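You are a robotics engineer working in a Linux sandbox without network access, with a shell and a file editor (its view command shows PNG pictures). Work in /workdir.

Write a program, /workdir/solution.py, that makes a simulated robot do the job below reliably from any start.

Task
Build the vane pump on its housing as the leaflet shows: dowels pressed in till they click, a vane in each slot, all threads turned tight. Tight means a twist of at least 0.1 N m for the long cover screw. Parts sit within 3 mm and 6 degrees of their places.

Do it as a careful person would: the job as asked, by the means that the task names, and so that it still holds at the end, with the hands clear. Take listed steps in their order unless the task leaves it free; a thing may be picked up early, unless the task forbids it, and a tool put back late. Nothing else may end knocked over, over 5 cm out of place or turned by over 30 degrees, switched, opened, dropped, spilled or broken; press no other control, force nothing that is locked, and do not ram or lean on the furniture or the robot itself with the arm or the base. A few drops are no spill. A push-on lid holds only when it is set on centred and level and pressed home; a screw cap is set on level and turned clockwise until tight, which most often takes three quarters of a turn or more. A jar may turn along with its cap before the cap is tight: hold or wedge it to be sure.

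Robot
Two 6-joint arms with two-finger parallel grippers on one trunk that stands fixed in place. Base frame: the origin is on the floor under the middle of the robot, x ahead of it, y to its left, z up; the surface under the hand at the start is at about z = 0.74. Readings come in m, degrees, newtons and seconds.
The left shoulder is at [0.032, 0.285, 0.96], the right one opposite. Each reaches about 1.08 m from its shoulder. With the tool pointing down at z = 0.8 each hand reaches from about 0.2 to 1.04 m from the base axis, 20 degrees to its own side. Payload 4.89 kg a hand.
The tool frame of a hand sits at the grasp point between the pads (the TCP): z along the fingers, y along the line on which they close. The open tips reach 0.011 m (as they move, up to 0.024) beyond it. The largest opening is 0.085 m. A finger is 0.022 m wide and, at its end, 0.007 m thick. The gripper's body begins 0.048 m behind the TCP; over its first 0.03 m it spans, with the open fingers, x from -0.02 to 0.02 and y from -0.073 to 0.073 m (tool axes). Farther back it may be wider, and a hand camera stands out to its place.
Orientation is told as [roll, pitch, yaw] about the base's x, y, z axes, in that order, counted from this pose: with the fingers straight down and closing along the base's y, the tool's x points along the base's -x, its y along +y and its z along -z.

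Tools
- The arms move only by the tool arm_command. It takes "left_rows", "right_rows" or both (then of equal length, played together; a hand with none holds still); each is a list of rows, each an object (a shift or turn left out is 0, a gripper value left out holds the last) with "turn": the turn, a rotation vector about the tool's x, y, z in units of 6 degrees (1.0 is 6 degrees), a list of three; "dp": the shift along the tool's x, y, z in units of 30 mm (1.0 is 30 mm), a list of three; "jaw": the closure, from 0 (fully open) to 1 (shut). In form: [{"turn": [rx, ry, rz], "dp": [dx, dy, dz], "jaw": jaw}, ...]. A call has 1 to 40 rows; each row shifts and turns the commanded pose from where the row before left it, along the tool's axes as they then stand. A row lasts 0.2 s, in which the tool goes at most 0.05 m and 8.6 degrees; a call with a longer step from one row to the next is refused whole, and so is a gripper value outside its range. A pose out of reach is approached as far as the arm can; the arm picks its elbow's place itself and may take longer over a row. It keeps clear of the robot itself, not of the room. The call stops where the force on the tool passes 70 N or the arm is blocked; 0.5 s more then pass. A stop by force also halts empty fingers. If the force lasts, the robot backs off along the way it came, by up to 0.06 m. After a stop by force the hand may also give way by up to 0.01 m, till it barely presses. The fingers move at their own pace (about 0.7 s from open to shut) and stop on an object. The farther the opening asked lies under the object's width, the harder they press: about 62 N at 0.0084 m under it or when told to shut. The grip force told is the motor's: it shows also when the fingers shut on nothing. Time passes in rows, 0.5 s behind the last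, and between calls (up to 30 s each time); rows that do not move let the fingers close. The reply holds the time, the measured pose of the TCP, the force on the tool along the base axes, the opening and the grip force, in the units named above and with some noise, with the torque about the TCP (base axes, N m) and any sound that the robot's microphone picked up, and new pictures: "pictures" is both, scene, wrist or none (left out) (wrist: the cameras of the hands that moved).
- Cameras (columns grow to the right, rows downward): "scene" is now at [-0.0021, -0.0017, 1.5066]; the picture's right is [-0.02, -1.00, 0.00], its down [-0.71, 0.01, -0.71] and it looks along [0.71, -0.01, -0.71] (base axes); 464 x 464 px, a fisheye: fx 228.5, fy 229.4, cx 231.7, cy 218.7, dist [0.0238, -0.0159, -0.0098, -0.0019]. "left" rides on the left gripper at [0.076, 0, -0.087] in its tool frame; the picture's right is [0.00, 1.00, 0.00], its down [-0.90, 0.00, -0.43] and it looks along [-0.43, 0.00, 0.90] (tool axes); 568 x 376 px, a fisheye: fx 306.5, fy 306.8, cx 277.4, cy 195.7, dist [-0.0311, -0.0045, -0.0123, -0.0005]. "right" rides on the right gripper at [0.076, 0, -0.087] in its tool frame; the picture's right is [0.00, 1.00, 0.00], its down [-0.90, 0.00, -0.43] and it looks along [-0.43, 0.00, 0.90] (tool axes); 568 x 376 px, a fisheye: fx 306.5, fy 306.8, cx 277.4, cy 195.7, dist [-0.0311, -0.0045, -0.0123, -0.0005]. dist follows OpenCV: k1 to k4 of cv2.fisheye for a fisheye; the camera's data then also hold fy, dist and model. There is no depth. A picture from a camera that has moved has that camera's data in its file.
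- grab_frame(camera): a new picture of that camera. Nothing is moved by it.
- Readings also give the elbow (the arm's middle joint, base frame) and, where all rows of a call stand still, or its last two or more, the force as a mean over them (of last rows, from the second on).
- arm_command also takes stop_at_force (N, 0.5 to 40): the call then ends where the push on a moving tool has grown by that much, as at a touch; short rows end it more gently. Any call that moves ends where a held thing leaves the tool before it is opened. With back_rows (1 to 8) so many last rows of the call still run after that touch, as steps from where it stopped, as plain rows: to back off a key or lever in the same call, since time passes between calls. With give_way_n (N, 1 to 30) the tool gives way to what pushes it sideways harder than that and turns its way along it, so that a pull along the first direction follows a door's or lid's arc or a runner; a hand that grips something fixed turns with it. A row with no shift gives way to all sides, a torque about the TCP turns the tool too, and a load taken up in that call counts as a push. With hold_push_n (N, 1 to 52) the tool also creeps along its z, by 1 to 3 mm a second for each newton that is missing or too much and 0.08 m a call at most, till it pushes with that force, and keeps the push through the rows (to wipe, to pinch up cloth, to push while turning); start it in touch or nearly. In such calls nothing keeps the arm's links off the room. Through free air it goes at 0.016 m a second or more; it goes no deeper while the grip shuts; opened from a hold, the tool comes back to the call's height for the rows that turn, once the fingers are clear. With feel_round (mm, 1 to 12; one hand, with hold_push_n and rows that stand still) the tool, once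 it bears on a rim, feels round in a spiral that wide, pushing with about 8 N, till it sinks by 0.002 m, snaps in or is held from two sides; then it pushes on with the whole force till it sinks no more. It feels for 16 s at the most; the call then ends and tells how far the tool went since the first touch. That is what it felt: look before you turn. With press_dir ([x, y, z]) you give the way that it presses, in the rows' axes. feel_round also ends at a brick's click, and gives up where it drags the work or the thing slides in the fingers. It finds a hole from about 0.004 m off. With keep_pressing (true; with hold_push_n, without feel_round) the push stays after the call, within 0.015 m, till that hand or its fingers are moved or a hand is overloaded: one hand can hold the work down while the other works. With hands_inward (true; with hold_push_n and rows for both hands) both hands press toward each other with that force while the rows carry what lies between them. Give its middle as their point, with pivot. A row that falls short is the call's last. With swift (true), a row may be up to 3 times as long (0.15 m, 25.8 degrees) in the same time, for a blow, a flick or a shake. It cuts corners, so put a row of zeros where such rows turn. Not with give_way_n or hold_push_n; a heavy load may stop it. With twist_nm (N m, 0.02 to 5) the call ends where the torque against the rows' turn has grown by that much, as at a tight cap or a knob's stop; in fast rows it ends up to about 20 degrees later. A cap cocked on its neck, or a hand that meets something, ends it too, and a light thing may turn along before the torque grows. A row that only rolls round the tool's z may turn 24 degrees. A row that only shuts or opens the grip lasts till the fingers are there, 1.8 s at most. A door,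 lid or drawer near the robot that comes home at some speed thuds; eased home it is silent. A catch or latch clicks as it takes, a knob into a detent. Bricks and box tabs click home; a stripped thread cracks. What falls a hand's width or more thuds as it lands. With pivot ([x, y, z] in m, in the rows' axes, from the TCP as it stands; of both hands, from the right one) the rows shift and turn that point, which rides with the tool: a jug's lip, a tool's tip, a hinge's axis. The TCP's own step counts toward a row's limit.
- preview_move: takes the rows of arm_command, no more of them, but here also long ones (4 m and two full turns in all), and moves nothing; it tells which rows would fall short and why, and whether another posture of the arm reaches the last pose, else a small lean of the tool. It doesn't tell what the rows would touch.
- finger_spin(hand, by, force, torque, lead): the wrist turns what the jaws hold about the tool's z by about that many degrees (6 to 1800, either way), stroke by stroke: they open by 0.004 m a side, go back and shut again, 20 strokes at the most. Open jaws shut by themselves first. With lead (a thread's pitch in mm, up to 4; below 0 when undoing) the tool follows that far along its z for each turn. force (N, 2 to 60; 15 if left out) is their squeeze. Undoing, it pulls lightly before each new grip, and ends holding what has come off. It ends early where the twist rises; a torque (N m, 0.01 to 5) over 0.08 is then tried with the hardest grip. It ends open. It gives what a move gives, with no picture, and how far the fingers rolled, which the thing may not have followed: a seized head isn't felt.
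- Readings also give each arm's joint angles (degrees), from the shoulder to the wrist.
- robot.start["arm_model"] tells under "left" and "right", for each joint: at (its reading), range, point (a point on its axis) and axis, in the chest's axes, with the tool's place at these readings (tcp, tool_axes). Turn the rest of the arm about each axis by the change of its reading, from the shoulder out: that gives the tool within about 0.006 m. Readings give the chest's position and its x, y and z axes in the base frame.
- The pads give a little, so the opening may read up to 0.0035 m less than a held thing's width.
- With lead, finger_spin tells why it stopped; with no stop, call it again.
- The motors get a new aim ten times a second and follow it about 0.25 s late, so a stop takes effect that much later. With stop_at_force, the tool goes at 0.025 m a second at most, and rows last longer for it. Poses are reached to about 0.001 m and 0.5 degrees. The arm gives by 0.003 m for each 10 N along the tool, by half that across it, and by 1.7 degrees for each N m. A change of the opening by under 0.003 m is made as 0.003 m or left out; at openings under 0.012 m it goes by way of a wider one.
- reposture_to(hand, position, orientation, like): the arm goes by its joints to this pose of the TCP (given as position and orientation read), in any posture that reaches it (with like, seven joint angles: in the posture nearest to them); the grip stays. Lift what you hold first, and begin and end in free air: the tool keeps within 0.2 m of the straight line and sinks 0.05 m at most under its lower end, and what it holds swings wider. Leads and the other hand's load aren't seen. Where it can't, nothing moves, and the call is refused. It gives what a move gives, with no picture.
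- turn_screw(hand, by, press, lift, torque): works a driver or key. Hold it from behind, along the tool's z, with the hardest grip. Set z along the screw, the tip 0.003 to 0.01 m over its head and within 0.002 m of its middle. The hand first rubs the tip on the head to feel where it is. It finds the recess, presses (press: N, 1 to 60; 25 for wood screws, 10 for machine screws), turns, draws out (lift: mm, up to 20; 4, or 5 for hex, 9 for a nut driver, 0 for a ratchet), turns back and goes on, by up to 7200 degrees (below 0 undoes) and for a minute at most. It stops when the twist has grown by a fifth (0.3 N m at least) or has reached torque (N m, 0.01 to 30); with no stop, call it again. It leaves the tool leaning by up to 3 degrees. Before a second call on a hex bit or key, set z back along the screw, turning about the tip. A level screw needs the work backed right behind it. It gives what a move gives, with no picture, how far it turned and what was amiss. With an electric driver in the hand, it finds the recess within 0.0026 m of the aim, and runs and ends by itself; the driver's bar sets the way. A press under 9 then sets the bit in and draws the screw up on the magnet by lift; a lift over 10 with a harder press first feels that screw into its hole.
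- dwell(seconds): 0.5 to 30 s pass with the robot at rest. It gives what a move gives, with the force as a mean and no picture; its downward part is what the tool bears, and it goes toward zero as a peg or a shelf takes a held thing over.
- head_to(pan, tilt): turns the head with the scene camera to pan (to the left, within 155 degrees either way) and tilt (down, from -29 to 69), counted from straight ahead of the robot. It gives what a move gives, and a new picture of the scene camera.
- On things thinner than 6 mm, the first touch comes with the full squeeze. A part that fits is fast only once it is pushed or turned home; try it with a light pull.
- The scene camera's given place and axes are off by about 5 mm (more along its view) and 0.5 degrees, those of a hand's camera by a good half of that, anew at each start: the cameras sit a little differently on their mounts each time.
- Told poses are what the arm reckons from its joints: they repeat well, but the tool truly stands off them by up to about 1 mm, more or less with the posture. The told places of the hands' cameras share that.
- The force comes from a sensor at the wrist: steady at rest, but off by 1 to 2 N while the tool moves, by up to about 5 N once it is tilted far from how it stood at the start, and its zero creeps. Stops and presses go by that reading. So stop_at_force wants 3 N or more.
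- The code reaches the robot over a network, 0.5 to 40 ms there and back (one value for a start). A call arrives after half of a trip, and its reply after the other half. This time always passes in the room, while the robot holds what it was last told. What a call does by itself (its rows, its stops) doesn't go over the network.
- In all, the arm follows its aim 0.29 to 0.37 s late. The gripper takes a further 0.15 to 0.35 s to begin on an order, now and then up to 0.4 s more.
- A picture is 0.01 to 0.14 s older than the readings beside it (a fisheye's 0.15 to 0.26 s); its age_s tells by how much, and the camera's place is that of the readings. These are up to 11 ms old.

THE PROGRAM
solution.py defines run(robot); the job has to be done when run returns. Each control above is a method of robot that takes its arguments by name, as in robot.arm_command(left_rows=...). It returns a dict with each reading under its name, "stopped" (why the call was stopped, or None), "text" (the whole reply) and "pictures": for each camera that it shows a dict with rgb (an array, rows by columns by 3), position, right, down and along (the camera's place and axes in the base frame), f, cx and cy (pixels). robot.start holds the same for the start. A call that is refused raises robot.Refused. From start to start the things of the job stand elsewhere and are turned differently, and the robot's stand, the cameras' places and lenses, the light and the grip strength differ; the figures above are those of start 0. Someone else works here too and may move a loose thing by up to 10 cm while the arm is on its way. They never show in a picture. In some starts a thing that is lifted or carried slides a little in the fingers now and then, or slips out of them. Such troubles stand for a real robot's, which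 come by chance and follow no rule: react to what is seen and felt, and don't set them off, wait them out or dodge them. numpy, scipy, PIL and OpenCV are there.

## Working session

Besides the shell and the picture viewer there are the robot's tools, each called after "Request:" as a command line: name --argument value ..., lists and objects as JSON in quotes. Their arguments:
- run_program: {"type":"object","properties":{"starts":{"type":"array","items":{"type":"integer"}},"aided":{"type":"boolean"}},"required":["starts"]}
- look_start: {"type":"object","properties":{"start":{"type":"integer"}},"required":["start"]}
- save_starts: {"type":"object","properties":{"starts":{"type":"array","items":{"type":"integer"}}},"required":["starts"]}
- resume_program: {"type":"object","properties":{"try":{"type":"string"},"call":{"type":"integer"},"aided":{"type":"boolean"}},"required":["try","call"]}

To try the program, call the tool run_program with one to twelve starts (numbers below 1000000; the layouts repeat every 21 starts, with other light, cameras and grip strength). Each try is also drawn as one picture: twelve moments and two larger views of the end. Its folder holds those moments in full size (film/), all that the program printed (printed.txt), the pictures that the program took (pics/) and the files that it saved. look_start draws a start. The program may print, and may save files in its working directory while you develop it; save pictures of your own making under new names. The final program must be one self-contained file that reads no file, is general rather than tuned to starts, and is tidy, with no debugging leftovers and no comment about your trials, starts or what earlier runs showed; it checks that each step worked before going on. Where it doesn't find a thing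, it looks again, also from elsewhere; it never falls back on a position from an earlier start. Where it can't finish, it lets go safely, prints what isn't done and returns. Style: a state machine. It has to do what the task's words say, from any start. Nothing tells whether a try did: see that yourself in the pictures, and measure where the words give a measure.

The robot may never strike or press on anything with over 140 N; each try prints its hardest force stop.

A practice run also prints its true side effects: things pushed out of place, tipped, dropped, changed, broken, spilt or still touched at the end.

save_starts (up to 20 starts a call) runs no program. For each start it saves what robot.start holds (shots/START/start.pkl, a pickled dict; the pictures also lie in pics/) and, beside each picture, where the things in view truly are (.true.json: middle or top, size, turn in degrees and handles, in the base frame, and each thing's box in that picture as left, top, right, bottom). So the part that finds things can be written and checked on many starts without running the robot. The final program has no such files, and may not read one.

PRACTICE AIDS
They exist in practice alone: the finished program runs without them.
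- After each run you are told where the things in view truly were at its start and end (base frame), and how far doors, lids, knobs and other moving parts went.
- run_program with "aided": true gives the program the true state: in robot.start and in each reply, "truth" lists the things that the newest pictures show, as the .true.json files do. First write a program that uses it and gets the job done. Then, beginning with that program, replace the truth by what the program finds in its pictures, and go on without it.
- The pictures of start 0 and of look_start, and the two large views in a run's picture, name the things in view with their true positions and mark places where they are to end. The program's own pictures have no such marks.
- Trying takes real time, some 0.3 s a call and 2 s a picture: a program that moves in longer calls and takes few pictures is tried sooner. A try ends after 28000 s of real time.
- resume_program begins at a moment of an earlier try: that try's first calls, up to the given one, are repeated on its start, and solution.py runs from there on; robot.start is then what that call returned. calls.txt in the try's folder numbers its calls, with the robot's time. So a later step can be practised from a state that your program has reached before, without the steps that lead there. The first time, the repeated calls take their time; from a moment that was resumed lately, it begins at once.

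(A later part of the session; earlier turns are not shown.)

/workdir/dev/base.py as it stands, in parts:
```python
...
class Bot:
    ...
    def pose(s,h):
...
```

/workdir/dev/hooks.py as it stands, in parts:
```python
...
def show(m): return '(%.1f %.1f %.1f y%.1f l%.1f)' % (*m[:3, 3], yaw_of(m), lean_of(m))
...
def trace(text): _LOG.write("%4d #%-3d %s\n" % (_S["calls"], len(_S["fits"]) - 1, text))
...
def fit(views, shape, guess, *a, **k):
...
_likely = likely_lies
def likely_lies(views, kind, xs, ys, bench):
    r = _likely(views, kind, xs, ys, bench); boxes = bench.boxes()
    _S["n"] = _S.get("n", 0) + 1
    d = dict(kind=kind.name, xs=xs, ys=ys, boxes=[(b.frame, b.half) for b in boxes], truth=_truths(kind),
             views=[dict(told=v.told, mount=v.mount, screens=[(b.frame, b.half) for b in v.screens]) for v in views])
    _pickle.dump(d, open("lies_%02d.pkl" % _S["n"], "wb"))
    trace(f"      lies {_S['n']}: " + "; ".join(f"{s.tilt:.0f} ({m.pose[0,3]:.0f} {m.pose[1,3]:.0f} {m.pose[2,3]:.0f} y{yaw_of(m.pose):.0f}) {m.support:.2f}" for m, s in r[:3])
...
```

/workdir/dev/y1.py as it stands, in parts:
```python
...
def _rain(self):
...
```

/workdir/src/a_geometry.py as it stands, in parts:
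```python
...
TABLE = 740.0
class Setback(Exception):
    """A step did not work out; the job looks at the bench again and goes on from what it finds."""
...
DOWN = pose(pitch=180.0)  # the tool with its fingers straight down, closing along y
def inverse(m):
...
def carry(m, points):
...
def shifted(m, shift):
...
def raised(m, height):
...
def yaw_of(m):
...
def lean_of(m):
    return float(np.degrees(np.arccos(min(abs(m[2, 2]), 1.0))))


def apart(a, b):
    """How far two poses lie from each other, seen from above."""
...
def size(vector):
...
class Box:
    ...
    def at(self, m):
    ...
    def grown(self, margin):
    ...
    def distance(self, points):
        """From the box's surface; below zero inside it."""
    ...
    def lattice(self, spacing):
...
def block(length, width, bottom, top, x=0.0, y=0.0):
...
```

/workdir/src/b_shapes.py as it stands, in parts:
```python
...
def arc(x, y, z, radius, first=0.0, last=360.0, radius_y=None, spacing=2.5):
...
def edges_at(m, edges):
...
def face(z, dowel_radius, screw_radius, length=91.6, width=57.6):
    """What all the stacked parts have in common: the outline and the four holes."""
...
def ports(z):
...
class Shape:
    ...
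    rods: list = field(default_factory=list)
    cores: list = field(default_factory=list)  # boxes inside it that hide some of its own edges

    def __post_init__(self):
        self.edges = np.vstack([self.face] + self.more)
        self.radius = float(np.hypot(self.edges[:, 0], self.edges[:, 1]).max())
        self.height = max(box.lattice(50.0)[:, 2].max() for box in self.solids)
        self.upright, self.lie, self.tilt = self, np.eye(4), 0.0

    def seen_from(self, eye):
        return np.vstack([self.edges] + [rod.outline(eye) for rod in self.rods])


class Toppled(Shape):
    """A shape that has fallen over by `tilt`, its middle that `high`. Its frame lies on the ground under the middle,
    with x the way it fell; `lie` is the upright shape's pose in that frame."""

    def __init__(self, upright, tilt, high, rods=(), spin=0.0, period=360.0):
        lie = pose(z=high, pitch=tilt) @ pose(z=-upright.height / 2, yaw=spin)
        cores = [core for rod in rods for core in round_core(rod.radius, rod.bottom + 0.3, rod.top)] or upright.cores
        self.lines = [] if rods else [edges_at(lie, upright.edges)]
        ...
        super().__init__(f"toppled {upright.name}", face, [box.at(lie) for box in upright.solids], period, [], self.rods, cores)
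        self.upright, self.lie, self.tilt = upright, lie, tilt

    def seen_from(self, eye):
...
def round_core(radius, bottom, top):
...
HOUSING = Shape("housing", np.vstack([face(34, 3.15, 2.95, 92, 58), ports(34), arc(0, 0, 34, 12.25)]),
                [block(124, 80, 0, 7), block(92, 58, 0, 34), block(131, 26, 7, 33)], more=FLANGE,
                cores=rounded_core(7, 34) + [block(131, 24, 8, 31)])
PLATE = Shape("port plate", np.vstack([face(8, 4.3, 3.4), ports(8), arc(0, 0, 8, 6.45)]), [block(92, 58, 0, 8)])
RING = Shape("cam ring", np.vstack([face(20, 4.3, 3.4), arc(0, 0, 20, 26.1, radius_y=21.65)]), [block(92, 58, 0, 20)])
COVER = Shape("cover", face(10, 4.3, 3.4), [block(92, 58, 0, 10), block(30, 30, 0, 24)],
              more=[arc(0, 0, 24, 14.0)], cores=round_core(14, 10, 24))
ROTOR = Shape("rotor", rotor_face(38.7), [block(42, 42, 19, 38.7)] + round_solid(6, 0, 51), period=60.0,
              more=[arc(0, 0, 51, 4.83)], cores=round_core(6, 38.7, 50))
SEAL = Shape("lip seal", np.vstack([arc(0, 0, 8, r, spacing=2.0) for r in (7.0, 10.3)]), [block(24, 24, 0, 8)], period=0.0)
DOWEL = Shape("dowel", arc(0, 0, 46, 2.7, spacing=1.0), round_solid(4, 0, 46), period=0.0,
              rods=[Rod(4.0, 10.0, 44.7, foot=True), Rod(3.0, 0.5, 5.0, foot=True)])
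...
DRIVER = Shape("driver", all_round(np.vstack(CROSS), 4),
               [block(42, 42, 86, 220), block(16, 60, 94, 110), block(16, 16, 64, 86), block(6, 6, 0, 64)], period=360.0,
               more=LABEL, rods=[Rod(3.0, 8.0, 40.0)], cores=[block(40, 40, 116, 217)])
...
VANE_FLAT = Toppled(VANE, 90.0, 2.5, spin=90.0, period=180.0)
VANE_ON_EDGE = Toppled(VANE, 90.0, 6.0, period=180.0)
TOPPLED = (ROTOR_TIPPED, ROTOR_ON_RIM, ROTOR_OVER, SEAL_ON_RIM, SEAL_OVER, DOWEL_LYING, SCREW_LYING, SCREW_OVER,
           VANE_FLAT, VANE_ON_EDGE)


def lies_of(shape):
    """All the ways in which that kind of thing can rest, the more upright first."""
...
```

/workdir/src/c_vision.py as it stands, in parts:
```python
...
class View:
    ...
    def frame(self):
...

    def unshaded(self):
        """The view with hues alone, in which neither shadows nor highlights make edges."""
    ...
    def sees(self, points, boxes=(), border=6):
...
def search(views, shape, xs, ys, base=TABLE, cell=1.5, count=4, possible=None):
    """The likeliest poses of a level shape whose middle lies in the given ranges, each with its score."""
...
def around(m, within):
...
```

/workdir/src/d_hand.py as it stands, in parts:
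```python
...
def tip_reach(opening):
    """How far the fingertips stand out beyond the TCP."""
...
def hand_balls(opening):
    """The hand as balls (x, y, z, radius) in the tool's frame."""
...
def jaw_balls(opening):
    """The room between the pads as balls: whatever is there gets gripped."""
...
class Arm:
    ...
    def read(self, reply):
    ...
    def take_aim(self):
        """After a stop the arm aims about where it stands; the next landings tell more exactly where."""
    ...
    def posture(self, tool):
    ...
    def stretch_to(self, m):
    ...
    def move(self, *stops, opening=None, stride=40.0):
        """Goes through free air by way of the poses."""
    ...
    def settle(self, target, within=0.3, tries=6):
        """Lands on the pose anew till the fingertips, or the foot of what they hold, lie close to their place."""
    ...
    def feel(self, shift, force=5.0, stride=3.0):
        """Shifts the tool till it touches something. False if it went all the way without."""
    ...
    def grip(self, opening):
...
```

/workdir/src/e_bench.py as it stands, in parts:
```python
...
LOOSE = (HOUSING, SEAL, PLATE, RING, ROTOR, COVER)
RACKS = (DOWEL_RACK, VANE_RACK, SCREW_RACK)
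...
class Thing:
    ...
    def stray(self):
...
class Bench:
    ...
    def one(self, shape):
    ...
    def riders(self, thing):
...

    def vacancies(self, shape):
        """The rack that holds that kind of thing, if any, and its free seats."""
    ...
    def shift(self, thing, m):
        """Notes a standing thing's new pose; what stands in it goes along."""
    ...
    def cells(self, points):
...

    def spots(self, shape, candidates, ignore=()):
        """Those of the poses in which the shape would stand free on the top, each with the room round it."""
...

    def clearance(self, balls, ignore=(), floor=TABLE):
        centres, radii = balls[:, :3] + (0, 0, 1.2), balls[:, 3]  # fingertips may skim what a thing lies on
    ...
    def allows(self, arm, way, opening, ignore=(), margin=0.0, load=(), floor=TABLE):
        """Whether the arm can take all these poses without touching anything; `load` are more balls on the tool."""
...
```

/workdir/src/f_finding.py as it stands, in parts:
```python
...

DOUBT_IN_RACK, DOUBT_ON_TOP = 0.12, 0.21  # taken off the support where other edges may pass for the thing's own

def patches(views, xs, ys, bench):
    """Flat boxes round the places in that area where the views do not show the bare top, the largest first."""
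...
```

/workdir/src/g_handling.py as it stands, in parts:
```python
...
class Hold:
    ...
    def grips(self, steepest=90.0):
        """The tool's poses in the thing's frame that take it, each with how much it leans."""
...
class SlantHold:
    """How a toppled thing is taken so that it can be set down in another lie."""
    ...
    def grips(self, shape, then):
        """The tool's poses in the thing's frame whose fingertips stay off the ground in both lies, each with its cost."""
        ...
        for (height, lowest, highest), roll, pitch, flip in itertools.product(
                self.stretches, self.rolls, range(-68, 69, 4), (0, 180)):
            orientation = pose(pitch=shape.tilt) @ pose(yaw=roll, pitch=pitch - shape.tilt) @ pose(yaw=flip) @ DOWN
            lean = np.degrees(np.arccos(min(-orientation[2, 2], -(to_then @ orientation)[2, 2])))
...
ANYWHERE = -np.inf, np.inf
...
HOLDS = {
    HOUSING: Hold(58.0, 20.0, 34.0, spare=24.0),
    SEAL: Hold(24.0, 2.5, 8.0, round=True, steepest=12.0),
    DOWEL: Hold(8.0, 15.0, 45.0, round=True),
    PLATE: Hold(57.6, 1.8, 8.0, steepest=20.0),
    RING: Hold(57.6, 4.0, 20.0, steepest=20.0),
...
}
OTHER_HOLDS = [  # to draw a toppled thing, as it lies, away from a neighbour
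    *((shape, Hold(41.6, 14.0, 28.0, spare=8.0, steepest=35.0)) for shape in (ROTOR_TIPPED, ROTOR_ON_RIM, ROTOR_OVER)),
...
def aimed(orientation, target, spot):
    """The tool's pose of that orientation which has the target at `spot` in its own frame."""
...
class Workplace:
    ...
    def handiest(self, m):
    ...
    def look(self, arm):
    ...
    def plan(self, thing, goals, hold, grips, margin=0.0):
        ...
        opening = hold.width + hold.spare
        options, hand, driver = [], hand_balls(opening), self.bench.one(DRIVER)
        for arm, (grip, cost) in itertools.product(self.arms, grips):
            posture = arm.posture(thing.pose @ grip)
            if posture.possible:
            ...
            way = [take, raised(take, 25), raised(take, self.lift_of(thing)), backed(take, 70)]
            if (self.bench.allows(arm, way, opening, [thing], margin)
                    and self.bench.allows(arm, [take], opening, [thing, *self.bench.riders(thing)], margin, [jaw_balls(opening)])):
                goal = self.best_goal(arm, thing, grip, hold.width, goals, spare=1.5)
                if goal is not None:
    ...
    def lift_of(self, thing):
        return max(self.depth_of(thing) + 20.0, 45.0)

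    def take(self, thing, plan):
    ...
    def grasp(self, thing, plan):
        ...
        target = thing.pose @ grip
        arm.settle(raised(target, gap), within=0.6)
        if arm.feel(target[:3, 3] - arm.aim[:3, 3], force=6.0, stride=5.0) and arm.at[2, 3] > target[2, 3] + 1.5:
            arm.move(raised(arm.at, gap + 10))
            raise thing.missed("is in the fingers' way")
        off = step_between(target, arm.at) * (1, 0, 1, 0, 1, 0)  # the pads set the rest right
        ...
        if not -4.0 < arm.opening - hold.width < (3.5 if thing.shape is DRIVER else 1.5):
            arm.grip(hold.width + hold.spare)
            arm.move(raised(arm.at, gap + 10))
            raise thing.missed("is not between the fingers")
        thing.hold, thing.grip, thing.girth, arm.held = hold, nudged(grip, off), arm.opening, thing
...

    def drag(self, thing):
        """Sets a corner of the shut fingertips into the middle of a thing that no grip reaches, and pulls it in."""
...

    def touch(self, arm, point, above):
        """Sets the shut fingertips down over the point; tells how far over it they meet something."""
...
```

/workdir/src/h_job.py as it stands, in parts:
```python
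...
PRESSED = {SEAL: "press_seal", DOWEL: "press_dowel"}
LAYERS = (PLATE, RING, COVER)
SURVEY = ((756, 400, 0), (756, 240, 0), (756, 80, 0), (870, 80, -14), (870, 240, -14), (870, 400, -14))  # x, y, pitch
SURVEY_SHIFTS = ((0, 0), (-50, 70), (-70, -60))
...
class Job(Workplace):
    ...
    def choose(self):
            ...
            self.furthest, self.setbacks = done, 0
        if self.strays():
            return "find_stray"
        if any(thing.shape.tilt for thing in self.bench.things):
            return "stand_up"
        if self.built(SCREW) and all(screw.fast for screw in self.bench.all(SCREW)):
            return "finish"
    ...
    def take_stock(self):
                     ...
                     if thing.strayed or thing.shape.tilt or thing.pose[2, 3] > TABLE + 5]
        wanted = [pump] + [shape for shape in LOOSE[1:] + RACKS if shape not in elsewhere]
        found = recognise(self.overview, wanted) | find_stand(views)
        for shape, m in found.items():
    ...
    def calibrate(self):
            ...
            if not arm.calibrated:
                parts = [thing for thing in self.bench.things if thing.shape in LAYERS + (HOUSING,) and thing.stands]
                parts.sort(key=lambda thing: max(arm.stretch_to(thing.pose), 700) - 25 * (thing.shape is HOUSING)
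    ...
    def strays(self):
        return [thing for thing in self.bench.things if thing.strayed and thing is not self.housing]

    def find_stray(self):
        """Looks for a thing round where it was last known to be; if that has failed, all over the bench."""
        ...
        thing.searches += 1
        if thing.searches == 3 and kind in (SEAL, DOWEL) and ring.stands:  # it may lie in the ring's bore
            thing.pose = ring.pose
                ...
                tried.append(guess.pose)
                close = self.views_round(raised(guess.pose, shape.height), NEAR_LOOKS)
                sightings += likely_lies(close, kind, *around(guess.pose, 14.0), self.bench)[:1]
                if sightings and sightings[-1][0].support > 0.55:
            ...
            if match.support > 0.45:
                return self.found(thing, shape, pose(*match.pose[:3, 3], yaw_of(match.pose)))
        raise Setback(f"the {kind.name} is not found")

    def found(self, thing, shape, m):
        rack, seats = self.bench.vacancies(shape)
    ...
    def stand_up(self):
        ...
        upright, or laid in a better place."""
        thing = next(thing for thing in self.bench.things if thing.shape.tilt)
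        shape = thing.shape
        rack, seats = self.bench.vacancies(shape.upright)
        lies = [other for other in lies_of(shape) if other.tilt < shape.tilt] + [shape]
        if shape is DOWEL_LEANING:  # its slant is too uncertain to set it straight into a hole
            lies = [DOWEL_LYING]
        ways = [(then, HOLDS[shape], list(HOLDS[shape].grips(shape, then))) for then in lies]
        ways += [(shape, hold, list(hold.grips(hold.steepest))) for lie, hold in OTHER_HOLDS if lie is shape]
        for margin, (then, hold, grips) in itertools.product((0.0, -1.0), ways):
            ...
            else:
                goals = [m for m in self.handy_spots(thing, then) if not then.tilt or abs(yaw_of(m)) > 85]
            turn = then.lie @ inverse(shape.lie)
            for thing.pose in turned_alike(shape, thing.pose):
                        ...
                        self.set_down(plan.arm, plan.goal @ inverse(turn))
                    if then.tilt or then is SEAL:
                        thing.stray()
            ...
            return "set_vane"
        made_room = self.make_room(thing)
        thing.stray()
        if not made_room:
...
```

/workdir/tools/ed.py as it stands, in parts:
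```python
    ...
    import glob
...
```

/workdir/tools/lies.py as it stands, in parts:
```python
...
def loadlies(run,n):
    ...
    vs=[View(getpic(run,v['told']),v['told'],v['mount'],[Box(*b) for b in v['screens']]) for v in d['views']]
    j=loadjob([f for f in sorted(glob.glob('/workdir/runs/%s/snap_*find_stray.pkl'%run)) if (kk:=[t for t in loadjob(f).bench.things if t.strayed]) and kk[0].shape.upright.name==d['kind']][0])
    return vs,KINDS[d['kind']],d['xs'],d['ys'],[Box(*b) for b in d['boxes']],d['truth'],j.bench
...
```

```bash
cd /workdir; python - <<'EOF'
import sys; sys.path.insert(0,'tools')
from ed import *
sub('a_','''    return float(np.degrees(np.arccos(min(abs(m[2, 2]), 1.0))))''','''    return float(np.degrees(np.arccos(np.clip(m[2, 2], -1.0, 1.0))))''')
sub('b_','''    cores: list = field(default_factory=list)  # boxes inside it that hide some of its own edges

    def __post''','''    cores: list = field(default_factory=list)  # boxes inside it that hide some of its own edges
    underside: np.ndarray = None  # the edges that show when it lies face down

    def __post''')
sub('b_','''    def seen_from(self, eye):
        return np.vstack([self.edges] + [rod''','''    def seen_from(self, eye):
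        if self.underside is not None and eye[2] < 0:
            return self.underside
        return np.vstack([self.edges] + [rod''')
sub('b_','''PLATE = Shape("port plate", np.vstack([face(8, 4.3, 3.4), ports(8), arc(0, 0, 8, 6.45)]), [block(92, 58, 0, 8)])
RING = Shape("cam ring", np.vstack([face(20, 4.3, 3.4), arc(0, 0, 20, 26.1, radius_y=21.65)]), [block(92, 58, 0, 20)])
COVER = Shape("cover", face(10, 4.3, 3.4), [block(92, 58, 0, 10), block(30, 30, 0, 24)],
              more=[arc(0, 0, 24, 14.0)], cores=round_core(14, 10, 24))
''','''PLAIN_FACE = face(0, 4.3, 3.4)
PLATE_FACE = np.vstack([PLAIN_FACE, ports(0), arc(0, 0, 0, 6.45)])
RING_FACE = np.vstack([PLAIN_FACE, arc(0, 0, 0, 26.1, radius_y=21.65)])
PLATE = Shape("port plate", edges_at(pose(z=8), PLATE_FACE), [block(92, 58, 0, 8)], underside=PLATE_FACE)
RING = Shape("cam ring", edges_at(pose(z=20), RING_FACE), [block(92, 58, 0, 20)], underside=RING_FACE)
COVER = Shape("cover", edges_at(pose(z=10), PLAIN_FACE), [block(92, 58, 0, 10), block(30, 30, 0, 24)],
              more=[arc(0, 0, 24, 14.0)], cores=round_core(14, 10, 24),
              underside=np.vstack([PLAIN_FACE, arc(0, 0, 0, 6.3)]))
LAYERS = (PLATE, RING, COVER)
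SLABS = (HOUSING, *LAYERS)  # when they fall, they may come to rest at any slant
''')
sub('h_','LAYERS = (PLATE, RING, COVER)\n','')
sub('h_','thing.shape in LAYERS + (HOUSING,) and','thing.shape in SLABS and')
sub('c_','''    def unshaded(self):''','''    def within(self, frame):
        """The view with its place told in that frame."""
        view = copy.copy(self)
        view.told, view.screens = inverse(frame) @ self.told, [box.at(inverse(frame)) for box in self.screens]
        return view

    def unshaded(self):''')
sub('f_','''def likely_lies(views, kind, xs, ys, bench):
    """How a stray thing may rest in that area, on the bench, on another thing or back in its rack: (match, shape),
    the best first."""
    boxes = bench.boxes()
    views = [view.screened([box.grown(np.array([2.0, 2.0, -0.5])) for box in boxes]) for view in views]
''','''SLOPES = [pose(yaw=yaw, pitch=slant) @ pose(yaw=-yaw)
          for slant, count in ((0, 1), (18, 6), (36, 11), (54, 15)) for yaw in np.arange(count) * 360 / count]


def slanted_matches(views, shape, site, within):
    """Matches of a slab near the site, at any slant and either way up. Each picture is searched by itself."""
    sides = [(shape, pose(z=-shape.face[0, 2]))]
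    if shape.underside is not None:
        sides.append((replace(shape, face=edges_at(pose(roll=180), shape.underside), more=[]), pose(roll=180)))
    views = sorted((view for view in views if view.sees(raised(site, 20)[None, :3, 3])[0]),
                   key=lambda view: apart(view.frame, site))[:3]
    guesses, span = [], (-within, within)
    for view, slope, height, (side, turn) in itertools.product(views, SLOPES, (15, 35, 55), sides):
        plane = raised(site, height) @ slope
        guesses += [(score, view, plane @ pose(*m[:2, 3], yaw=yaw_of(m)) @ turn)
                    for score, m in search([view.within(plane)], side, span, span, -side.face[0, 2], 2.5, 1)]
    play, middle = (5, 5, 15, 8, 8, 5), pose(z=shape.face[0, 2])
    return [fit(views, shape, fit([view], shape, guess, play, (8, 6, 4, 3), pivot=middle).pose, play, (6, 4, 3, 2, 1.5), pivot=middle)
            for _, view, guess in sorted(guesses, key=lambda guess: -guess[0])[:12]]


def slab_lies(views, shape, xs, ys, bench):
    """How a stray slab may rest in that area: where something unknown shows, or on the pump."""
    screened = [view.screened([box.grown(np.array([2.0, 2.0, -0.5])) for box in bench.boxes()]) for view in views]
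    slabs = [thing for thing in bench.things if thing.shape in SLABS and thing.stands]
    if np.ptp(ys) < 50:
        sites, within = [pose(np.mean(xs), np.mean(ys))], 25.0
    else:
        sites, within = [patch.frame for patch in patches(screened, xs, ys, bench) if patch.half[:2].min() > 9][:3], 50.0
        sites += [thing.pose for thing in slabs if thing.shape is HOUSING]
    found = []
    for site in sites:
        for match in slanted_matches(views, shape, pose(*site[:2, 3], TABLE), within):
            middle = carry(match.pose, (0, 0, shape.face[0, 2] / 2))
            inside = any(box.distance(middle) < 1 for thing in slabs for box in thing.boxes())
            match.score = 0  # dev
            if match.seen > 0.3 and not inside:
                found.append((match, shape))
    return sorted(found, key=lambda entry: -entry[0].support)


def likely_lies(views, kind, xs, ys, bench):
    """How a stray thing may rest in that area, on the bench, on another thing or back in its rack: (match, shape),
    the best first."""
    if kind in SLABS:
        return slab_lies(views, kind, xs, ys, bench)
    boxes = bench.boxes()
    views = [view.screened([box.grown(np.array([2.0, 2.0, -0.5])) for box in boxes]) for view in views]
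''')
EOF
sed -i "s/^def show(m): return .*/def show(m): return '(%.1f %.1f %.1f y%.1f l%.1f)' % (*m[:3, 3], yaw_of(m), lean_of(m))/" dev/hooks.py; grep -n 'lean_of' src/*.py | cut -c1-120
cat > tools/t50.py <<'EOF'
"""slab finder on the rain runs"""
from vw import *
import re
ims=[]
for d in sorted(glob.glob('/workdir/runs/054_*')):
    run=os.path.basename(d)
    if len(sys.argv)>1 and run[9:] not in sys.argv[1:]: continue
    snaps=sorted(glob.glob(d+'/snap_*_rain.pkl')); k=0; drop=None
    for l in open(d+'/log.txt'):
        if 'DROP' in l: drop=int(l.split()[0])
        m=re.match(r' *(\d+) .*RAIN (.*) from.*lands \[(.*)\]',l)
        if not m or not m[3]: continue
        j=loadjob(snaps[k]); end=int(re.search(r'snap_(\d+)',snaps[k])[1]); k+=1
        if drop is None: continue
        kind=KINDS[m[2]]; th=j.bench.one(kind); c=int(m[1]); tr=eval(m[3])
        t=time.time(); wide=views_of(run,(drop,c),j); close=views_of(run,(c+1,end),j); drop=None
        r=likely_lies(wide,kind,*around(th.pose,220.),j.bench); t=time.time()-t
        f=lambda r:' '.join('%s l%.0f %.2f'%(np.round(carry(x.pose,(0,0,kind.height/2))).astype(int),lean_of(x.pose),x.support) for x,_ in r)
        others=[e for e in r if apart(e[0].pose,r[0][0].pose)>10][:1]
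        r2=likely_lies(close,kind,*around(r[0][0].pose,14.),j.bench) if r else []
        print(run[9:],m[2],tr,'%.0fs'%t,f(r[:1]),'| close',f(r2[:1]),'| other',f(others),flush=True)
EOF
cd tools; (OMP_NUM_THREADS=1 python t50.py 11 13 2 > /tmp/a.txt 2>&1 &) ; OMP_NUM_THREADS=1 python t50.py 3 6 8 2>&1 | tail -12 | cut -c1-200; sleep 20; tail -12 /tmp/a.txt | cut -c1-200
```

```text
src/a_geometry.py:80:def lean_of(m):
3 port plate ([839, 118, 744], 94.0, 0) 8s [838 117 743] l177 0.74 | close [839 116 744] l179 0.63 | other [700  32 735] l131 0.42
3 cam ring ([743, 180, 770], 22.0, 59) 13s [697  -2 728] l128 0.56 | close [688  -5 726] l131 0.47 | other [706   7 729] l128 0.52
3 cover ([688, -103, 752], -50.0, 0) 15s [840 105 736] l149 0.61 | close  | other [ 688 -104  738] l178 0.59
6 port plate ([857, 70, 744], 75.0, 0) 10s [674 -54 775] l124 0.34 | close [655 -33 734] l143 0.97 | other [679 -85 761] l120 0.33
6 cam ring ([800, 68, 759], -50.0, 11) 8s [796  50 807] l118 0.43 | close [794  72 758] l126 0.26 | other [820  51 757] l119 0.42
6 cover ([816, -318, 752], -180.0, 0) 12s [679 -76 716] l128 0.61 | close  | other [ 815 -317  742] l178 0.58
8 cam ring ([723, -14, 777], 82.0, 35) 10s [721 -28 776] l123 0.35 | close [717 -24 737] l127 0.20 | other [714 -32 720] l125 0.34
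8 cover ([870, -128, 758], 56.0, 8) 16s [711   7 715] l129 0.50 | close [677  -4 772] l129 0.64 | other [709 -51 779] l130 0.48
11 port plate ([839, 134, 757], 111.0, 16) 8s [697 -62 783] l136 0.48 | close  | other [713 -24 794] l161 0.44
11 cover ([776, -143, 752], -25.0, 180) 12s [ 795 -173  770] l120 0.49 | close [ 805 -182  765] l120 0.26 | other [706 -80 729] l136 0.46
13 port plate ([760, 222, 744], -80.0, 0) 8s [760 222 744] l127 0.38 | close [763 228 747] l143 0.22 | other [671  93 797] l118 0.37
13 cam ring ([664, 303, 750], 149.0, 0) 13s [651 342 728] l123 0.41 | close [665 348 715] l110 0.18 | other [665 326 734] l127 0.41
13 cover ([748, -201, 752], 144.0, 0) 10s [675  56 804] l129 0.57 | close  | other [665  83 786] l144 0.55
2 port plate ([663, 219, 744], 61.0, 0) 8s [660 154 803] l124 0.48 | close [639 154 778] l132 0.12 | other [667 234 737] l136 0.44
2 cam ring ([883, 191, 750], 40.0, 0) 10s [654 -51 781] l131 1.00 | close  | other [663  40 730] l121 0.72
```

```bash
cd /workdir; python - <<'EOF'
import sys; sys.path.insert(0,'tools')
from ed import *
sub('f_','face=edges_at(pose(roll=180), shape.underside), more=[])','face=shape.underside * (1, -1, 1, 1, -1, 1), more=[])')
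EOF
cd tools; (OMP_NUM_THREADS=1 python t50.py 11 13 2 > /tmp/a.txt 2>&1 &) ; OMP_NUM_THREADS=1 python t50.py 3 6 8 2>&1 | tail -12 | cut -c1-200; sleep 10; tail -12 /tmp/a.txt | cut -c1-200
```

```text
3 port plate ([839, 118, 744], 94.0, 0) 9s [838 117 743] l3 0.98 | close [838 116 744] l1 0.85 | other 
3 cam ring ([743, 180, 770], 22.0, 59) 13s [743 179 769] l58 0.91 | close [742 178 771] l59 0.83 | other [838 117 736] l1 0.74
3 cover ([688, -103, 752], -50.0, 0) 14s [ 688 -104  752] l2 0.97 | close [ 688 -103  752] l0 0.94 | other [820 105 778] l8 0.80
6 port plate ([857, 70, 744], 75.0, 0) 10s [856  70 747] l1 1.00 | close [857  70 743] l1 0.93 | other [711 -99 780] l39 0.58
6 cam ring ([800, 68, 759], -50.0, 11) 9s [799  67 760] l11 1.00 | close [800  68 758] l11 0.90 | other [806  70 752] l32 0.64
6 cover ([816, -318, 752], -180.0, 0) 13s [ 816 -317  754] l2 0.98 | close [ 816 -318  753] l0 0.98 | other [ 722 -103  721] l146 0.45
8 cam ring ([723, -14, 777], 82.0, 35) 10s [722 -14 777] l34 0.97 | close [722 -14 778] l35 0.94 | other [722 -14 777] l146 0.73
8 cover ([870, -128, 758], 56.0, 8) 17s [ 870 -129  760] l8 0.98 | close [ 870 -128  759] l8 0.95 | other [946 140 749] l1 0.85
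11 port plate ([839, 134, 757], 111.0, 16) 9s [839 134 756] l15 0.96 | close [839 133 757] l16 0.99 | other 
11 cover ([776, -143, 752], -25.0, 180) 13s [ 775 -144  751] l179 0.99 | close [ 775 -143  752] l180 0.99 | other [690 -64 784] l19 0.51
13 port plate ([760, 222, 744], -80.0, 0) 8s [759 221 745] l1 1.00 | close [760 221 745] l1 0.86 | other 
13 cam ring ([664, 303, 750], 149.0, 0) 13s [664 302 751] l1 0.98 | close [664 303 751] l1 0.86 | other [759 221 738] l1 0.73
13 cover ([748, -201, 752], 144.0, 0) 11s [ 748 -201  751] l1 0.96 | close [ 749 -201  751] l1 0.78 | other [678  82 733] l154 0.58
2 port plate ([663, 219, 744], 61.0, 0) 9s [664 219 742] l0 1.00 | close [664 219 744] l0 0.95 | other [664 208 753] l175 0.66
2 cam ring ([883, 191, 750], 40.0, 0) 11s [883 190 752] l1 0.96 | close [883 190 751] l1 0.89 | other [664 219 738] l1 0.73
```

```bash
cd /workdir; sed -n '27,36p' src/a_geometry.py; python - <<'EOF'
import sys; sys.path.insert(0,'tools')
from ed import *
sub('b_','''        self.upright, self.lie, self.tilt = self, np.eye(4), 0.0
''','''        self.upright, self.lie, self.slope, self.tilt = self, np.eye(4), np.eye(4), 0.0
''')
sub('b_','''    """A shape that has fallen over by `tilt`, its middle that `high`. Its frame lies on the ground under the middle,
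    with x the way it fell; `lie` is the upright shape's pose in that frame."""

    def __init__(self, upright, tilt, high, rods=(), spin=0.0, period=360.0):
        lie = pose(z=high, pitch=tilt) @ pose(z=-upright.height / 2, yaw=spin)
''','''    """A shape that has fallen over, its middle that `high`. Its frame lies on the bench under the middle, and `lie` is
    the upright shape's pose in that frame: without `roll` it fell the way of x."""

    def __init__(self, upright, pitch, high, rods=(), spin=0.0, period=360.0, roll=0.0):
        slope = pose(pitch=pitch, roll=roll)
        lie = raised(slope, high) @ pose(z=-upright.height / 2, yaw=spin)
''')
sub('b_','''        self.upright, self.lie, self.tilt = upright, lie, tilt
''','''        self.upright, self.lie, self.slope, self.tilt = upright, lie, slope, round(lean_of(lie), 1)
''')
sub('b_','''           VANE_FLAT, VANE_ON_EDGE)
''','''           VANE_FLAT, VANE_ON_EDGE, *(Toppled(layer, 90.0, 45.8, spin=end) for layer in LAYERS for end in (0, 180)))
''')
sub('b_','''def lies_of(shape):''','''def as_it_rests(shape, m):
    """The shape and the level pose that describe a slab of that pose, whatever its slant."""
    if lean_of(m) < 2.5:
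        return shape, pose(*m[:2, 3], m[2, 3] if m[2, 3] > TABLE + 4 else TABLE, yaw_of(m))
    yaw, pitch, roll = Rotation.from_matrix(m[:3, :3]).as_euler("ZYX", degrees=True)
    x, y, z = carry(m, (0, 0, shape.height / 2))
    return Toppled(shape, pitch, z - TABLE, roll=roll), pose(x, y, TABLE, yaw)


def lies_of(shape):''')
sub('f_','''            inside = any(box.distance(middle) < 1 for thing in slabs for box in thing.boxes())
            match.score = 0  # dev
            if match.seen > 0.3 and not inside:
''','''            inside = any(box.distance(middle) < 1 for thing in slabs for box in thing.boxes())
            lowest = min(box.at(match.pose).lattice(1e4)[:, 2].min() for box in shape.solids)
            match.support -= DOUBT_OF_SLABS
            match.score = 0  # dev
            if match.seen > 0.3 and not inside and lowest > TABLE - 9:
''')
sub('f_','DOUBT_IN_RACK, DOUBT_ON_TOP = 0.12, 0.21  # taken off the support where other edges may pass for the thing\'s own',
 'DOUBT_IN_RACK, DOUBT_ON_TOP, DOUBT_OF_SLABS = 0.12, 0.21, 0.28  # off the support, where other edges may pass for its own')
sub('g_','range(-68, 69, 4), (0, 180)):\n            orientation = pose(pitch=shape.tilt) @ pose(','range(-180, 180, 4), (0, 180)):\n            orientation = shape.slope @ pose(')
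sub('g_','''OTHER_HOLDS = [''','''BY_SIDES = {  # for slabs at any slant
    HOUSING: SlantHold(58.0, ((27.0, 9.0, np.inf),), rolls=(0,), spare=14.0),
    PLATE: SlantHold(57.6, ((4.0, *ANYWHERE),), rolls=(0,), spare=12.0),
    RING: SlantHold(57.6, tuple((height, *ANYWHERE) for height in (10.0, 16.0, 4.0)), rolls=(0,), spare=12.0),
    COVER: SlantHold(57.6, ((5.0, *ANYWHERE),), rolls=(0,), spare=12.0),
}
OTHER_HOLDS = [''')
sub('g_','''        return max(self.depth_of(thing) + 20.0, 45.0)
''','''        if thing.shape.tilt and thing.shape.upright in SLABS:  # it may hang on a dowel
            return 80.0
        return max(self.depth_of(thing) + 20.0, 45.0)
''')
sub('g_','''        arm.settle(raised(target, gap), within=0.6)
        if arm.feel(target[:3, 3] - arm.aim[:3, 3], force=6.0, stride=5.0) and arm.at[2, 3] > target[2, 3] + 1.5:
            arm.move(raised(arm.at, gap + 10))
''','''        across = (thing.pose @ thing.shape.slope)[:3, 1]
        up = (0, 0, 1) - across[2] * across  # the fingers come down along its sides
        arm.settle(shifted(target, gap * up), within=0.6)
        if arm.feel(target[:3, 3] - arm.aim[:3, 3], force=6.0, stride=5.0) and arm.at[2, 3] > target[2, 3] + 1.5:
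            arm.move(shifted(arm.at, (gap + 10) * up))
''')
sub('g_','''            arm.grip(hold.width + hold.spare)
            arm.move(raised(arm.at, gap + 10))
''','''            arm.grip(hold.width + hold.spare)
            arm.move(shifted(arm.at, (gap + 10) * up))
''')
s=open('src/g_handling.py').read()
a=s.index('    def drag(self, thing):'); b=s.index('    def touch(self')
s=s[:a]+'''    def pulls(self, arm, thing):
        """The shifts that take the thing to a free place without crowding it more on the way, the best first."""
        normal = (thing.pose @ thing.shape.lie)[:3, 2]
        downhill = np.sign(normal[2]) * normal * (1, 1, 0)
        pulls = [np.array([x, y, 0.0]) for x in range(-120, 61, 10) for y in range(-100, 101, 10) if np.hypot(x, y) > 15]
        if size(downhill) > 0.05:
            pulls = [pull for pull in pulls if pull @ downhill > max(0.6 * size(pull), 35) * size(downhill)]
        room_round, rated = self.bench.room_round(thing.shape, [thing]), []
        for pull in pulls:
            rooms = np.array([room_round(shifted(thing.pose, share * pull)) for share in np.linspace(0, 1, 11)])
            crowding = np.maximum(8 - rooms, 0).sum(1)
            if crowding[-1] == 0 and crowding[2:].max() <= crowding[0]:
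                stretch = arm.stretch_to(shifted(thing.pose, pull))
                rated.append((stretch + 0.3 * size(pull) - 3 * min(rooms[-1].min(), 40), len(rated), pull))
        return [pull for _, _, pull in sorted(rated)]

    def drag(self, thing):
        """Sets a corner of the shut fingertips into the middle of a thing that no grip reaches, and pulls it clear."""
        arm, shape = self.handiest(thing.pose), thing.shape
        corners = np.array([(x, y, tip_reach(0)) for x in (-11, 11) for y in (-7, 7)])
        heading = arm.posture(thing.pose @ DOWN).heading
        middle = carry(thing.pose @ shape.lie, (0, 0, shape.upright.height / 2)) + (0, 0, shape.upright.height / 2)
        for pull, pitch, turn in itertools.product(self.pulls(arm, thing)[:12], range(20, 52, 4), (45, -45, 0, 90, -90)):
            orientation = pose(yaw=heading, pitch=-pitch) @ DOWN @ pose(yaw=turn)
            hook = aimed(orientation, middle, corners[carry(orientation, corners)[:, 2].argmin()])
            way = [raised(hook, 50)] + [shifted(raised(hook, -6), share * pull) for share in (0, 0.5, 1)]
            if self.bench.allows(arm, way, 0.0, [thing]):
                break
        else:
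            raise Setback(f"the {shape.name} is out of reach")
        trace(f"   drag {arm.hand} by {pull} pitch {pitch} turn {turn}")  # dev
        hook = inverse(thing.pose) @ hook
        self.travel(arm, raised(thing.pose @ hook, 50), 0.0)
        if shape.tilt:  # it sinks as it slides off what it leans on, and the fingers follow it down
            thing.stray()
            arm.feel((0, 0, -58), stride=2.5)
            arm.play(arm.between(arm.aim, shifted(arm.aim, pull), 3.0), hold_push_n=4, press_dir=(-arm.aim[2, :3]).tolist())
            arm.take_aim()
            return arm.move(raised(arm.aim, 70), stride=15.0)
        self.locate(arm, thing, self.look(arm), within=14.0)
        arm.move(raised(thing.pose @ hook, 8))
        arm.feel((0, 0, -14), force=8.0, stride=1.5)
        arm.move(shifted(arm.aim, pull), stride=4.0)
        self.bench.shift(thing, shifted(thing.pose, pull))
        arm.move(raised(arm.aim, 56), stride=15.0)
        self.locate(arm, thing, self.look(arm), within=25.0)

'''+s[b:]
open('src/g_handling.py','w').write(s)
s=open('src/e_bench.py').read()
a=s.index('    def spots(self'); b=s.index('    def clearance(self')
s=s[:a]+'''    def room_round(self, shape, ignore=()):
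        """A function that tells, for a pose of the shape, how much free top lies round each point of its footprint."""
        boxes = self.boxes([*ignore, *(rider for thing in ignore for rider in self.riders(thing))])
        room = np.min([self.top] + [box.distance(self.grid + (0, 0, box.frame[2, 3] - TABLE)) for box in boxes], 0)
        points = np.unique(np.vstack([box.lattice(12.0) for box in shape.solids]).round() * (1, 1, 0), axis=0)
        return lambda m: room[self.cells(carry(m, points))]

    def spots(self, shape, candidates, ignore=()):
        """Those of the poses in which the shape would stand free on the top, each with the room round it."""
        room_round = self.room_round(shape, ignore)
        spots = [(float(room_round(m).min()), m) for m in candidates]
        return [spot for spot in spots if spot[0] > 8]

'''+s[b:]
open('src/e_bench.py','w').write(s)
sub('h_','''        wanted = [pump] + [shape for shape in LOOSE[1:] + RACKS if shape not in elsewhere]
''','''        wanted = [shape for shape in (pump, *LOOSE[1:], *RACKS) if shape not in elsewhere]
''')
sub('h_','if thing.strayed and thing is not self.housing]','if thing.strayed]')
sub('h_','if thing.searches == 3 and kind in (SEAL, DOWEL) and ring.stands:','if thing.searches == 3 and kind in (SEAL, DOWEL) and ring and ring.stands:')
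sub('h_','''                close = self.views_round(raised(guess.pose, shape.height), NEAR_LOOKS)
''','''                top = max(box.at(guess.pose).lattice(1e4)[:, 2].max() for box in shape.solids)
                close = self.views_round(pose(*guess.pose[:2, 3], top), NEAR_LOOKS)
''')
sub('h_','''                return self.found(thing, shape, pose(*match.pose[:3, 3], yaw_of(match.pose)))
''','''                level = pose(*match.pose[:3, 3], yaw_of(match.pose))
                return self.found(thing, *(as_it_rests(kind, match.pose) if kind in SLABS else (shape, level)))
''')
sub('h_','''        shape = thing.shape
        rack, seats = self.bench.vacancies(shape.upright)
        lies = [other for other in lies_of(shape) if other.tilt < shape.tilt] + [shape]
''','''        shape, slab = thing.shape, thing.shape.upright in SLABS
        rack, seats = self.bench.vacancies(shape.upright)
        lies = [other for other in lies_of(shape) if other.tilt < shape.tilt] + ([] if slab else [shape])
''')
sub('h_','''        ways = [(then, HOLDS[shape], list(HOLDS[shape].grips(shape, then))) for then in lies]
''','''        hold = BY_SIDES[shape.upright] if slab else HOLDS[shape]
        ways = [(then, hold, list(hold.grips(shape, then))) for then in lies]
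''')
sub('h_','if then.tilt or then is SEAL:','if then is SEAL or then.tilt and not slab:')
sub('h_','''        made_room = self.make_room(thing)
''','''        if slab:
            self.drag(thing)
            return "choose"
        made_room = self.make_room(thing)
''')
EOF
cat > tools/t51.py <<'EOF'
"""stand_up plans for the rain cases"""
from vw import *
import re
class Stop(Exception): pass
def take(self,thing,plan): raise Stop()
def travel(self,*a): raise Stop()
Workplace.take=take; Workplace.travel=travel
import builtins
G=Job.run.__globals__
for run,name,wide in (('054_start11','port plate',(204,211)),('054_start11','cover',(250,257)),('054_start3','cam ring',(203,210)),('054_start6','cam ring',(235,242)),('054_start8','cam ring',(207,214)),('054_start8','cover',(228,235)),('053_start47','cam ring',(237,250))):
    snaps=[f for f in sorted(glob.glob('/workdir/runs/%s/snap_*'%run)) if int(re.search(r'snap_(\d+)',f)[1])>=wide[0]]
    j=loadjob(snaps[0]); kind=KINDS[name]; th=j.bench.one(kind)
    for t in j.bench.things:
        if t is not th: t.strayed=False
    others=[t for t in j.bench.things if t.shape in LAYERS[:LAYERS.index(kind)] and t.host is None]
    for t in others: j.bench.things.remove(t)
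    r=likely_lies(views_of(run,wide,j),kind,*around(th.pose,220.),j.bench)
    sh,m=as_it_rests(kind,r[0][0].pose); assert np.allclose(m@sh.lie,r[0][0].pose,atol=1e-6)
    j.found(th,sh,m); t=time.time(); G['trace']=print
    print(run,name,'tilt',sh.tilt,'roll',np.degrees(np.arcsin(sh.slope[2,1])).round(),'%.2f'%r[0][0].support)
    try: j.stand_up()
    except Stop: pass
    except Setback as e: print('  ',e)
    G['trace']=lambda *a:None; print('   %.1fs'%(time.time()-t))
EOF
cd tools; python t51.py 2>&1 | tail -30 | cut -c1-200
```

```text
def pose(x=0.0, y=0.0, z=0.0, yaw=0.0, pitch=0.0, roll=0.0):
    m = np.eye(4)
    m[:3, :3] = Rotation.from_euler("xyz", [roll, pitch, yaw], degrees=True).as_matrix()
    m[:3, 3] = x, y, z
    return m


DOWN = pose(pitch=180.0)  # the tool with its fingers straight down, closing along y


054_start11 port plate tilt 14.8 roll 1.0 0.68
   turn to 0.0 by 57.6 left take (834.9 143.9 771.6 y-68.2 l8.1) put (753.6 200.0 762.3 y-0.0 l6.8)
   0.3s
054_start11 cover tilt 178.6 roll 0.0 0.71
   turn to 90.0 by 57.6 right take (781.6 -147.1 769.4 y-24.9 l32.1) put (720.0 -238.6 793.5 y90.0 l56.6)
   0.5s
054_start3 cam ring tilt 57.8 roll -58.0 0.63
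   drag left by [-40.  90.   0.] pitch 20 turn 45
   0.9s
054_start6 cam ring tilt 10.5 roll 5.0 0.72
   the toppled cam ring is out of reach
   2.4s
054_start8 cam ring tilt 34.2 roll 25.0 0.69
   drag right by [ 60. -20.   0.] pitch 20 turn 45
   1.9s
054_start8 cover tilt 8.2 roll -6.0 0.70
   turn to 0.0 by 57.6 right take (872.4 -122.4 768.3 y56.8 l6.1) put (865.8 -80.0 761.4 y-0.0 l4.2)
   0.3s
053_start47 cam ring tilt 7.6 roll 8.0 0.72
   drag right by [ 50. -30.   0.] pitch 20 turn 45
   1.8s
```

```bash
cd /workdir; python - <<'EOF'
import sys; sys.path.insert(0,'tools')
from ed import *
sub('b_','slope, round(lean_of(lie), 1)','slope, max(round(lean_of(lie), 1), 0.1)')
sub('b_','''def as_it_rests(shape, m):
    """The shape and the level pose that describe a slab of that pose, whatever its slant."""
    if lean_of(m) < 2.5:
        return shape, pose(*m[:2, 3], m[2, 3] if m[2, 3] > TABLE + 4 else TABLE, yaw_of(m))
''','''def as_toppled(shape, m):
    """The toppled shape and the level pose that describe a thing of that pose, whatever its slant."""
''')
sub('e_','''    def vacancies(self, shape):''','''    def displaced(self, shape, m):
        """The loose things that can no longer be where they were, if the shape has that pose."""
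        boxes = [box.at(m).grown(-3.0) for box in shape.solids]
        return [thing for thing in self.things if thing.stands and thing.host is None and thing.shape in LOOSE[1:]
                and any((box.distance(own.lattice(6.0)) == 0).any() for box in boxes for own in thing.boxes())]

    def vacancies(self, shape):''')
sub('g_','''            if (self.bench.allows(arm, way, opening, [thing], margin)
                    and self.bench.allows(arm, [take], opening, [thing, *self.bench.riders(thing)], margin, [jaw_balls(opening)])):
''','''            if (self.bench.allows(arm, way, opening, [thing], margin)
                    and self.bench.allows(arm, [take], opening, [thing], margin, between)):
''')
sub('g_','''        options, hand, driver = [], hand_balls(opening), self.bench.one(DRIVER)
''','''        options, hand, driver = [], hand_balls(opening), self.bench.one(DRIVER)
        between = [] if thing.shape.upright in SLABS else [jaw_balls(opening)]
''')
sub('h_','''                level = pose(*match.pose[:3, 3], yaw_of(match.pose))
                return self.found(thing, *(as_it_rests(kind, match.pose) if kind in SLABS else (shape, level)))
''','''                if kind in SLABS:
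                    return self.found_slab(thing, kind, match.pose)
                return self.found(thing, shape, pose(*match.pose[:3, 3], yaw_of(match.pose)))
''')
sub('h_','''    def found(self, thing, shape, m):''','''    def found_slab(self, thing, kind, m):
        """A slab counts as toppled unless it lies flat on the bench with nothing under it."""
        covered = self.bench.displaced(kind, m)
        for other in covered:
            other.stray()
        if covered or lean_of(m) > 2.5 or m[2, 3] > TABLE + 4:
            return self.found(thing, *as_toppled(kind, m))
        return self.found(thing, kind, pose(*m[:2, 3], TABLE, yaw_of(m)))

    def found(self, thing, shape, m):''')
sub('h_','''        if self.strays():
            return "find_stray"
        if any(thing.shape.tilt for thing in self.bench.things):
            return "stand_up"
''','''        toppled = self.toppled()
        if toppled and (toppled[0].shape.upright in SLABS or not self.strays()):  # a slab may cover a stray
            return "stand_up"
        if self.strays():
            return "find_stray"
''')
sub('h_','''    def find_stray(self):''','''    def toppled(self):
        things = [thing for thing in self.bench.things if thing.shape.tilt and not thing.strayed]
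        return sorted(things, key=lambda thing: thing.shape.upright not in SLABS)

    def find_stray(self):''')
sub('h_','thing = next(thing for thing in self.bench.things if thing.shape.tilt)','thing = self.toppled()[0]')
sub('h_','''                goals = [m for m in self.handy_spots(thing, then) if not then.tilt or abs(yaw_of(m)) > 85]
''','''                spots = self.handy_spots(thing, then, keep_free=thing.pose if slab else None)
                goals = [m for m in spots if not then.tilt or abs(yaw_of(m)) > 85]
''')
sub('h_','''        return [thing for thing in self.bench.things if thing.strayed]''','''        return sorted((thing for thing in self.bench.things if thing.strayed), key=lambda thing: thing.shape.upright not in SLABS)''')
s=open('tools/t51.py').read()
s=s.replace("""    sh,m=as_it_rests(kind,r[0][0].pose); assert np.allclose(m@sh.lie,r[0][0].pose,atol=1e-6)
    j.found(th,sh,m); t""","""    j.found_slab(th,kind,r[0][0].pose); sh=th.shape; print([t.shape.name for t in j.strays()],end=' '); t""")
open('tools/t51.py','w').write(s)
EOF
cd tools; python t51.py 2>&1 | tail -30 | cut -c1-200; grep -n 'driver.stands' ../src/*.py
```

```text
[] 054_start11 port plate tilt 14.8 roll 1.0 0.68
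   turn to 0.0 by 57.6 left take (834.9 143.9 771.6 y-68.2 l8.1) put (733.6 260.0 762.3 y-0.0 l6.8)
   0.4s
[] 054_start11 cover tilt 178.6 roll 0.0 0.71
   turn to 90.0 by 57.6 right take (781.6 -147.1 769.4 y-24.9 l32.1) put (729.3 -263.9 793.5 y-120.0 l56.6)
   0.6s
[] 054_start3 cam ring tilt 57.8 roll -58.0 0.63
   drag left by [-40.  90.   0.] pitch 20 turn 45
   1.1s
[] 054_start6 cam ring tilt 10.5 roll 5.0 0.72
   the toppled cam ring is out of reach
   3.0s
[] 054_start8 cam ring tilt 34.2 roll 25.0 0.69
   turn to 0.0 by 57.6 right take (729.3 -11.5 789.7 y70.3 l24.8) put (858.6 99.2 764.7 y30.0 l26.2)
   0.4s
[] 054_start8 cover tilt 8.2 roll -6.0 0.70
   turn to 0.0 by 57.6 right take (872.4 -122.4 768.3 y56.8 l6.1) put (725.8 -220.0 761.4 y-0.0 l4.2)
   0.3s
[] 053_start47 cam ring tilt 7.6 roll 8.0 0.72
   drag right by [ 50. -30.   0.] pitch 20 turn 45
   2.0s
../src/g_handling.py:206:                if driver.stands and driver is not thing:  # it stands loosely, and a brush would turn it
```

```bash
cd /workdir; sed -n '106,128p' src/a_geometry.py; cd tools; python - <<'EOF' 2>&1 | tail -12 | cut -c1-200
from vw import *
j=loadjob(sorted(glob.glob('/workdir/runs/054_start6/snap_*rain.pkl'))[1])
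for t in j.bench.things:
    if t.host is None: print(t.shape.name,show(t.pose),t.stands)
EOF
```

```text
    def grown(self, margin):
        return Box(self.frame, self.half + margin)

    def hides(self, eye, points, margin=0.0):
        """Which of the points the box hides from the eye."""
        to_box = inverse(self.frame)
        start = carry(to_box, eye)
        way = carry(to_box, points) - start
        way[np.abs(way) < 1e-9] = 1e-9
        half = self.half + margin
        a, b = (-half - start) / way, (half - start) / way
        enter, leave = np.minimum(a, b).max(-1), np.maximum(a, b).min(-1)
        return (enter < leave) & (leave > 0) & (enter < 1)

    def distance(self, points):
        """From the box's surface; below zero inside it."""
        q = np.abs(carry(inverse(self.frame), points)) - self.half
        return np.linalg.norm(np.maximum(q, 0), axis=-1) + np.minimum(q.max(-1), 0)

    def lattice(self, spacing):
        axes = [np.linspace(-h, h, int(np.ceil(2 * h / spacing)) + 1) for h in self.half]
        return carry(self.frame, np.stack(np.meshgrid(*axes), -1).reshape(-1, 3))

housing (709.7 -99.5 740.0 y88.3 l0.0) True
port plate (801.8 -12.5 843.4 y96.8 l0.3) False
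cam ring (727.9 60.8 835.0 y5.2 l0.2) False
rotor (814.0 75.7 740.0 y11.0 l0.0) True
cover (822.5 -320.4 740.0 y1.0 l0.0) True
dowel rack (919.7 319.6 740.0 y90.0 l0.0) True
vane rack (910.0 -170.2 740.0 y88.8 l0.0) True
screw rack (920.1 -299.6 740.0 y90.0 l0.0) True
driver's stand (900.1 -419.4 740.0 y0.0 l0.0) True
```

```bash
cd /workdir; python - <<'EOF'
import sys; sys.path.insert(0,'tools')
from ed import *
sub('e_','boxes = [box.at(m).grown(-3.0) for box in shape.solids]','boxes = [box.at(m) for box in shape.solids]')
sub('e_','any((box.distance(own.lattice(6.0)) == 0).any() for','any(box.distance(own.lattice(6.0)).min() < -3 for')
EOF
cd tools; python t51.py 2>&1 | tail -30 | grep -A1 start6 | cut -c1-200; cd ..
cat > dev/p2.py <<'EOF'
MOST_DROPS=4; CHANCE={HOUSING:.7,PLATE:1,RING:1,COVER:1}; SLIDES={}; FUSE=(9,16)
EOF
./build.py dev +dev/p2.py +dev/x9.py -q
```

```text
['rotor'] 054_start6 cam ring tilt 10.5 roll 5.0 0.72
   turn to 0.0 by 57.6 left take (799.2 68.4 773.8 y-50.1 l6.0) put (801.6 240.0 763.8 y-0.0 l6.5)
```

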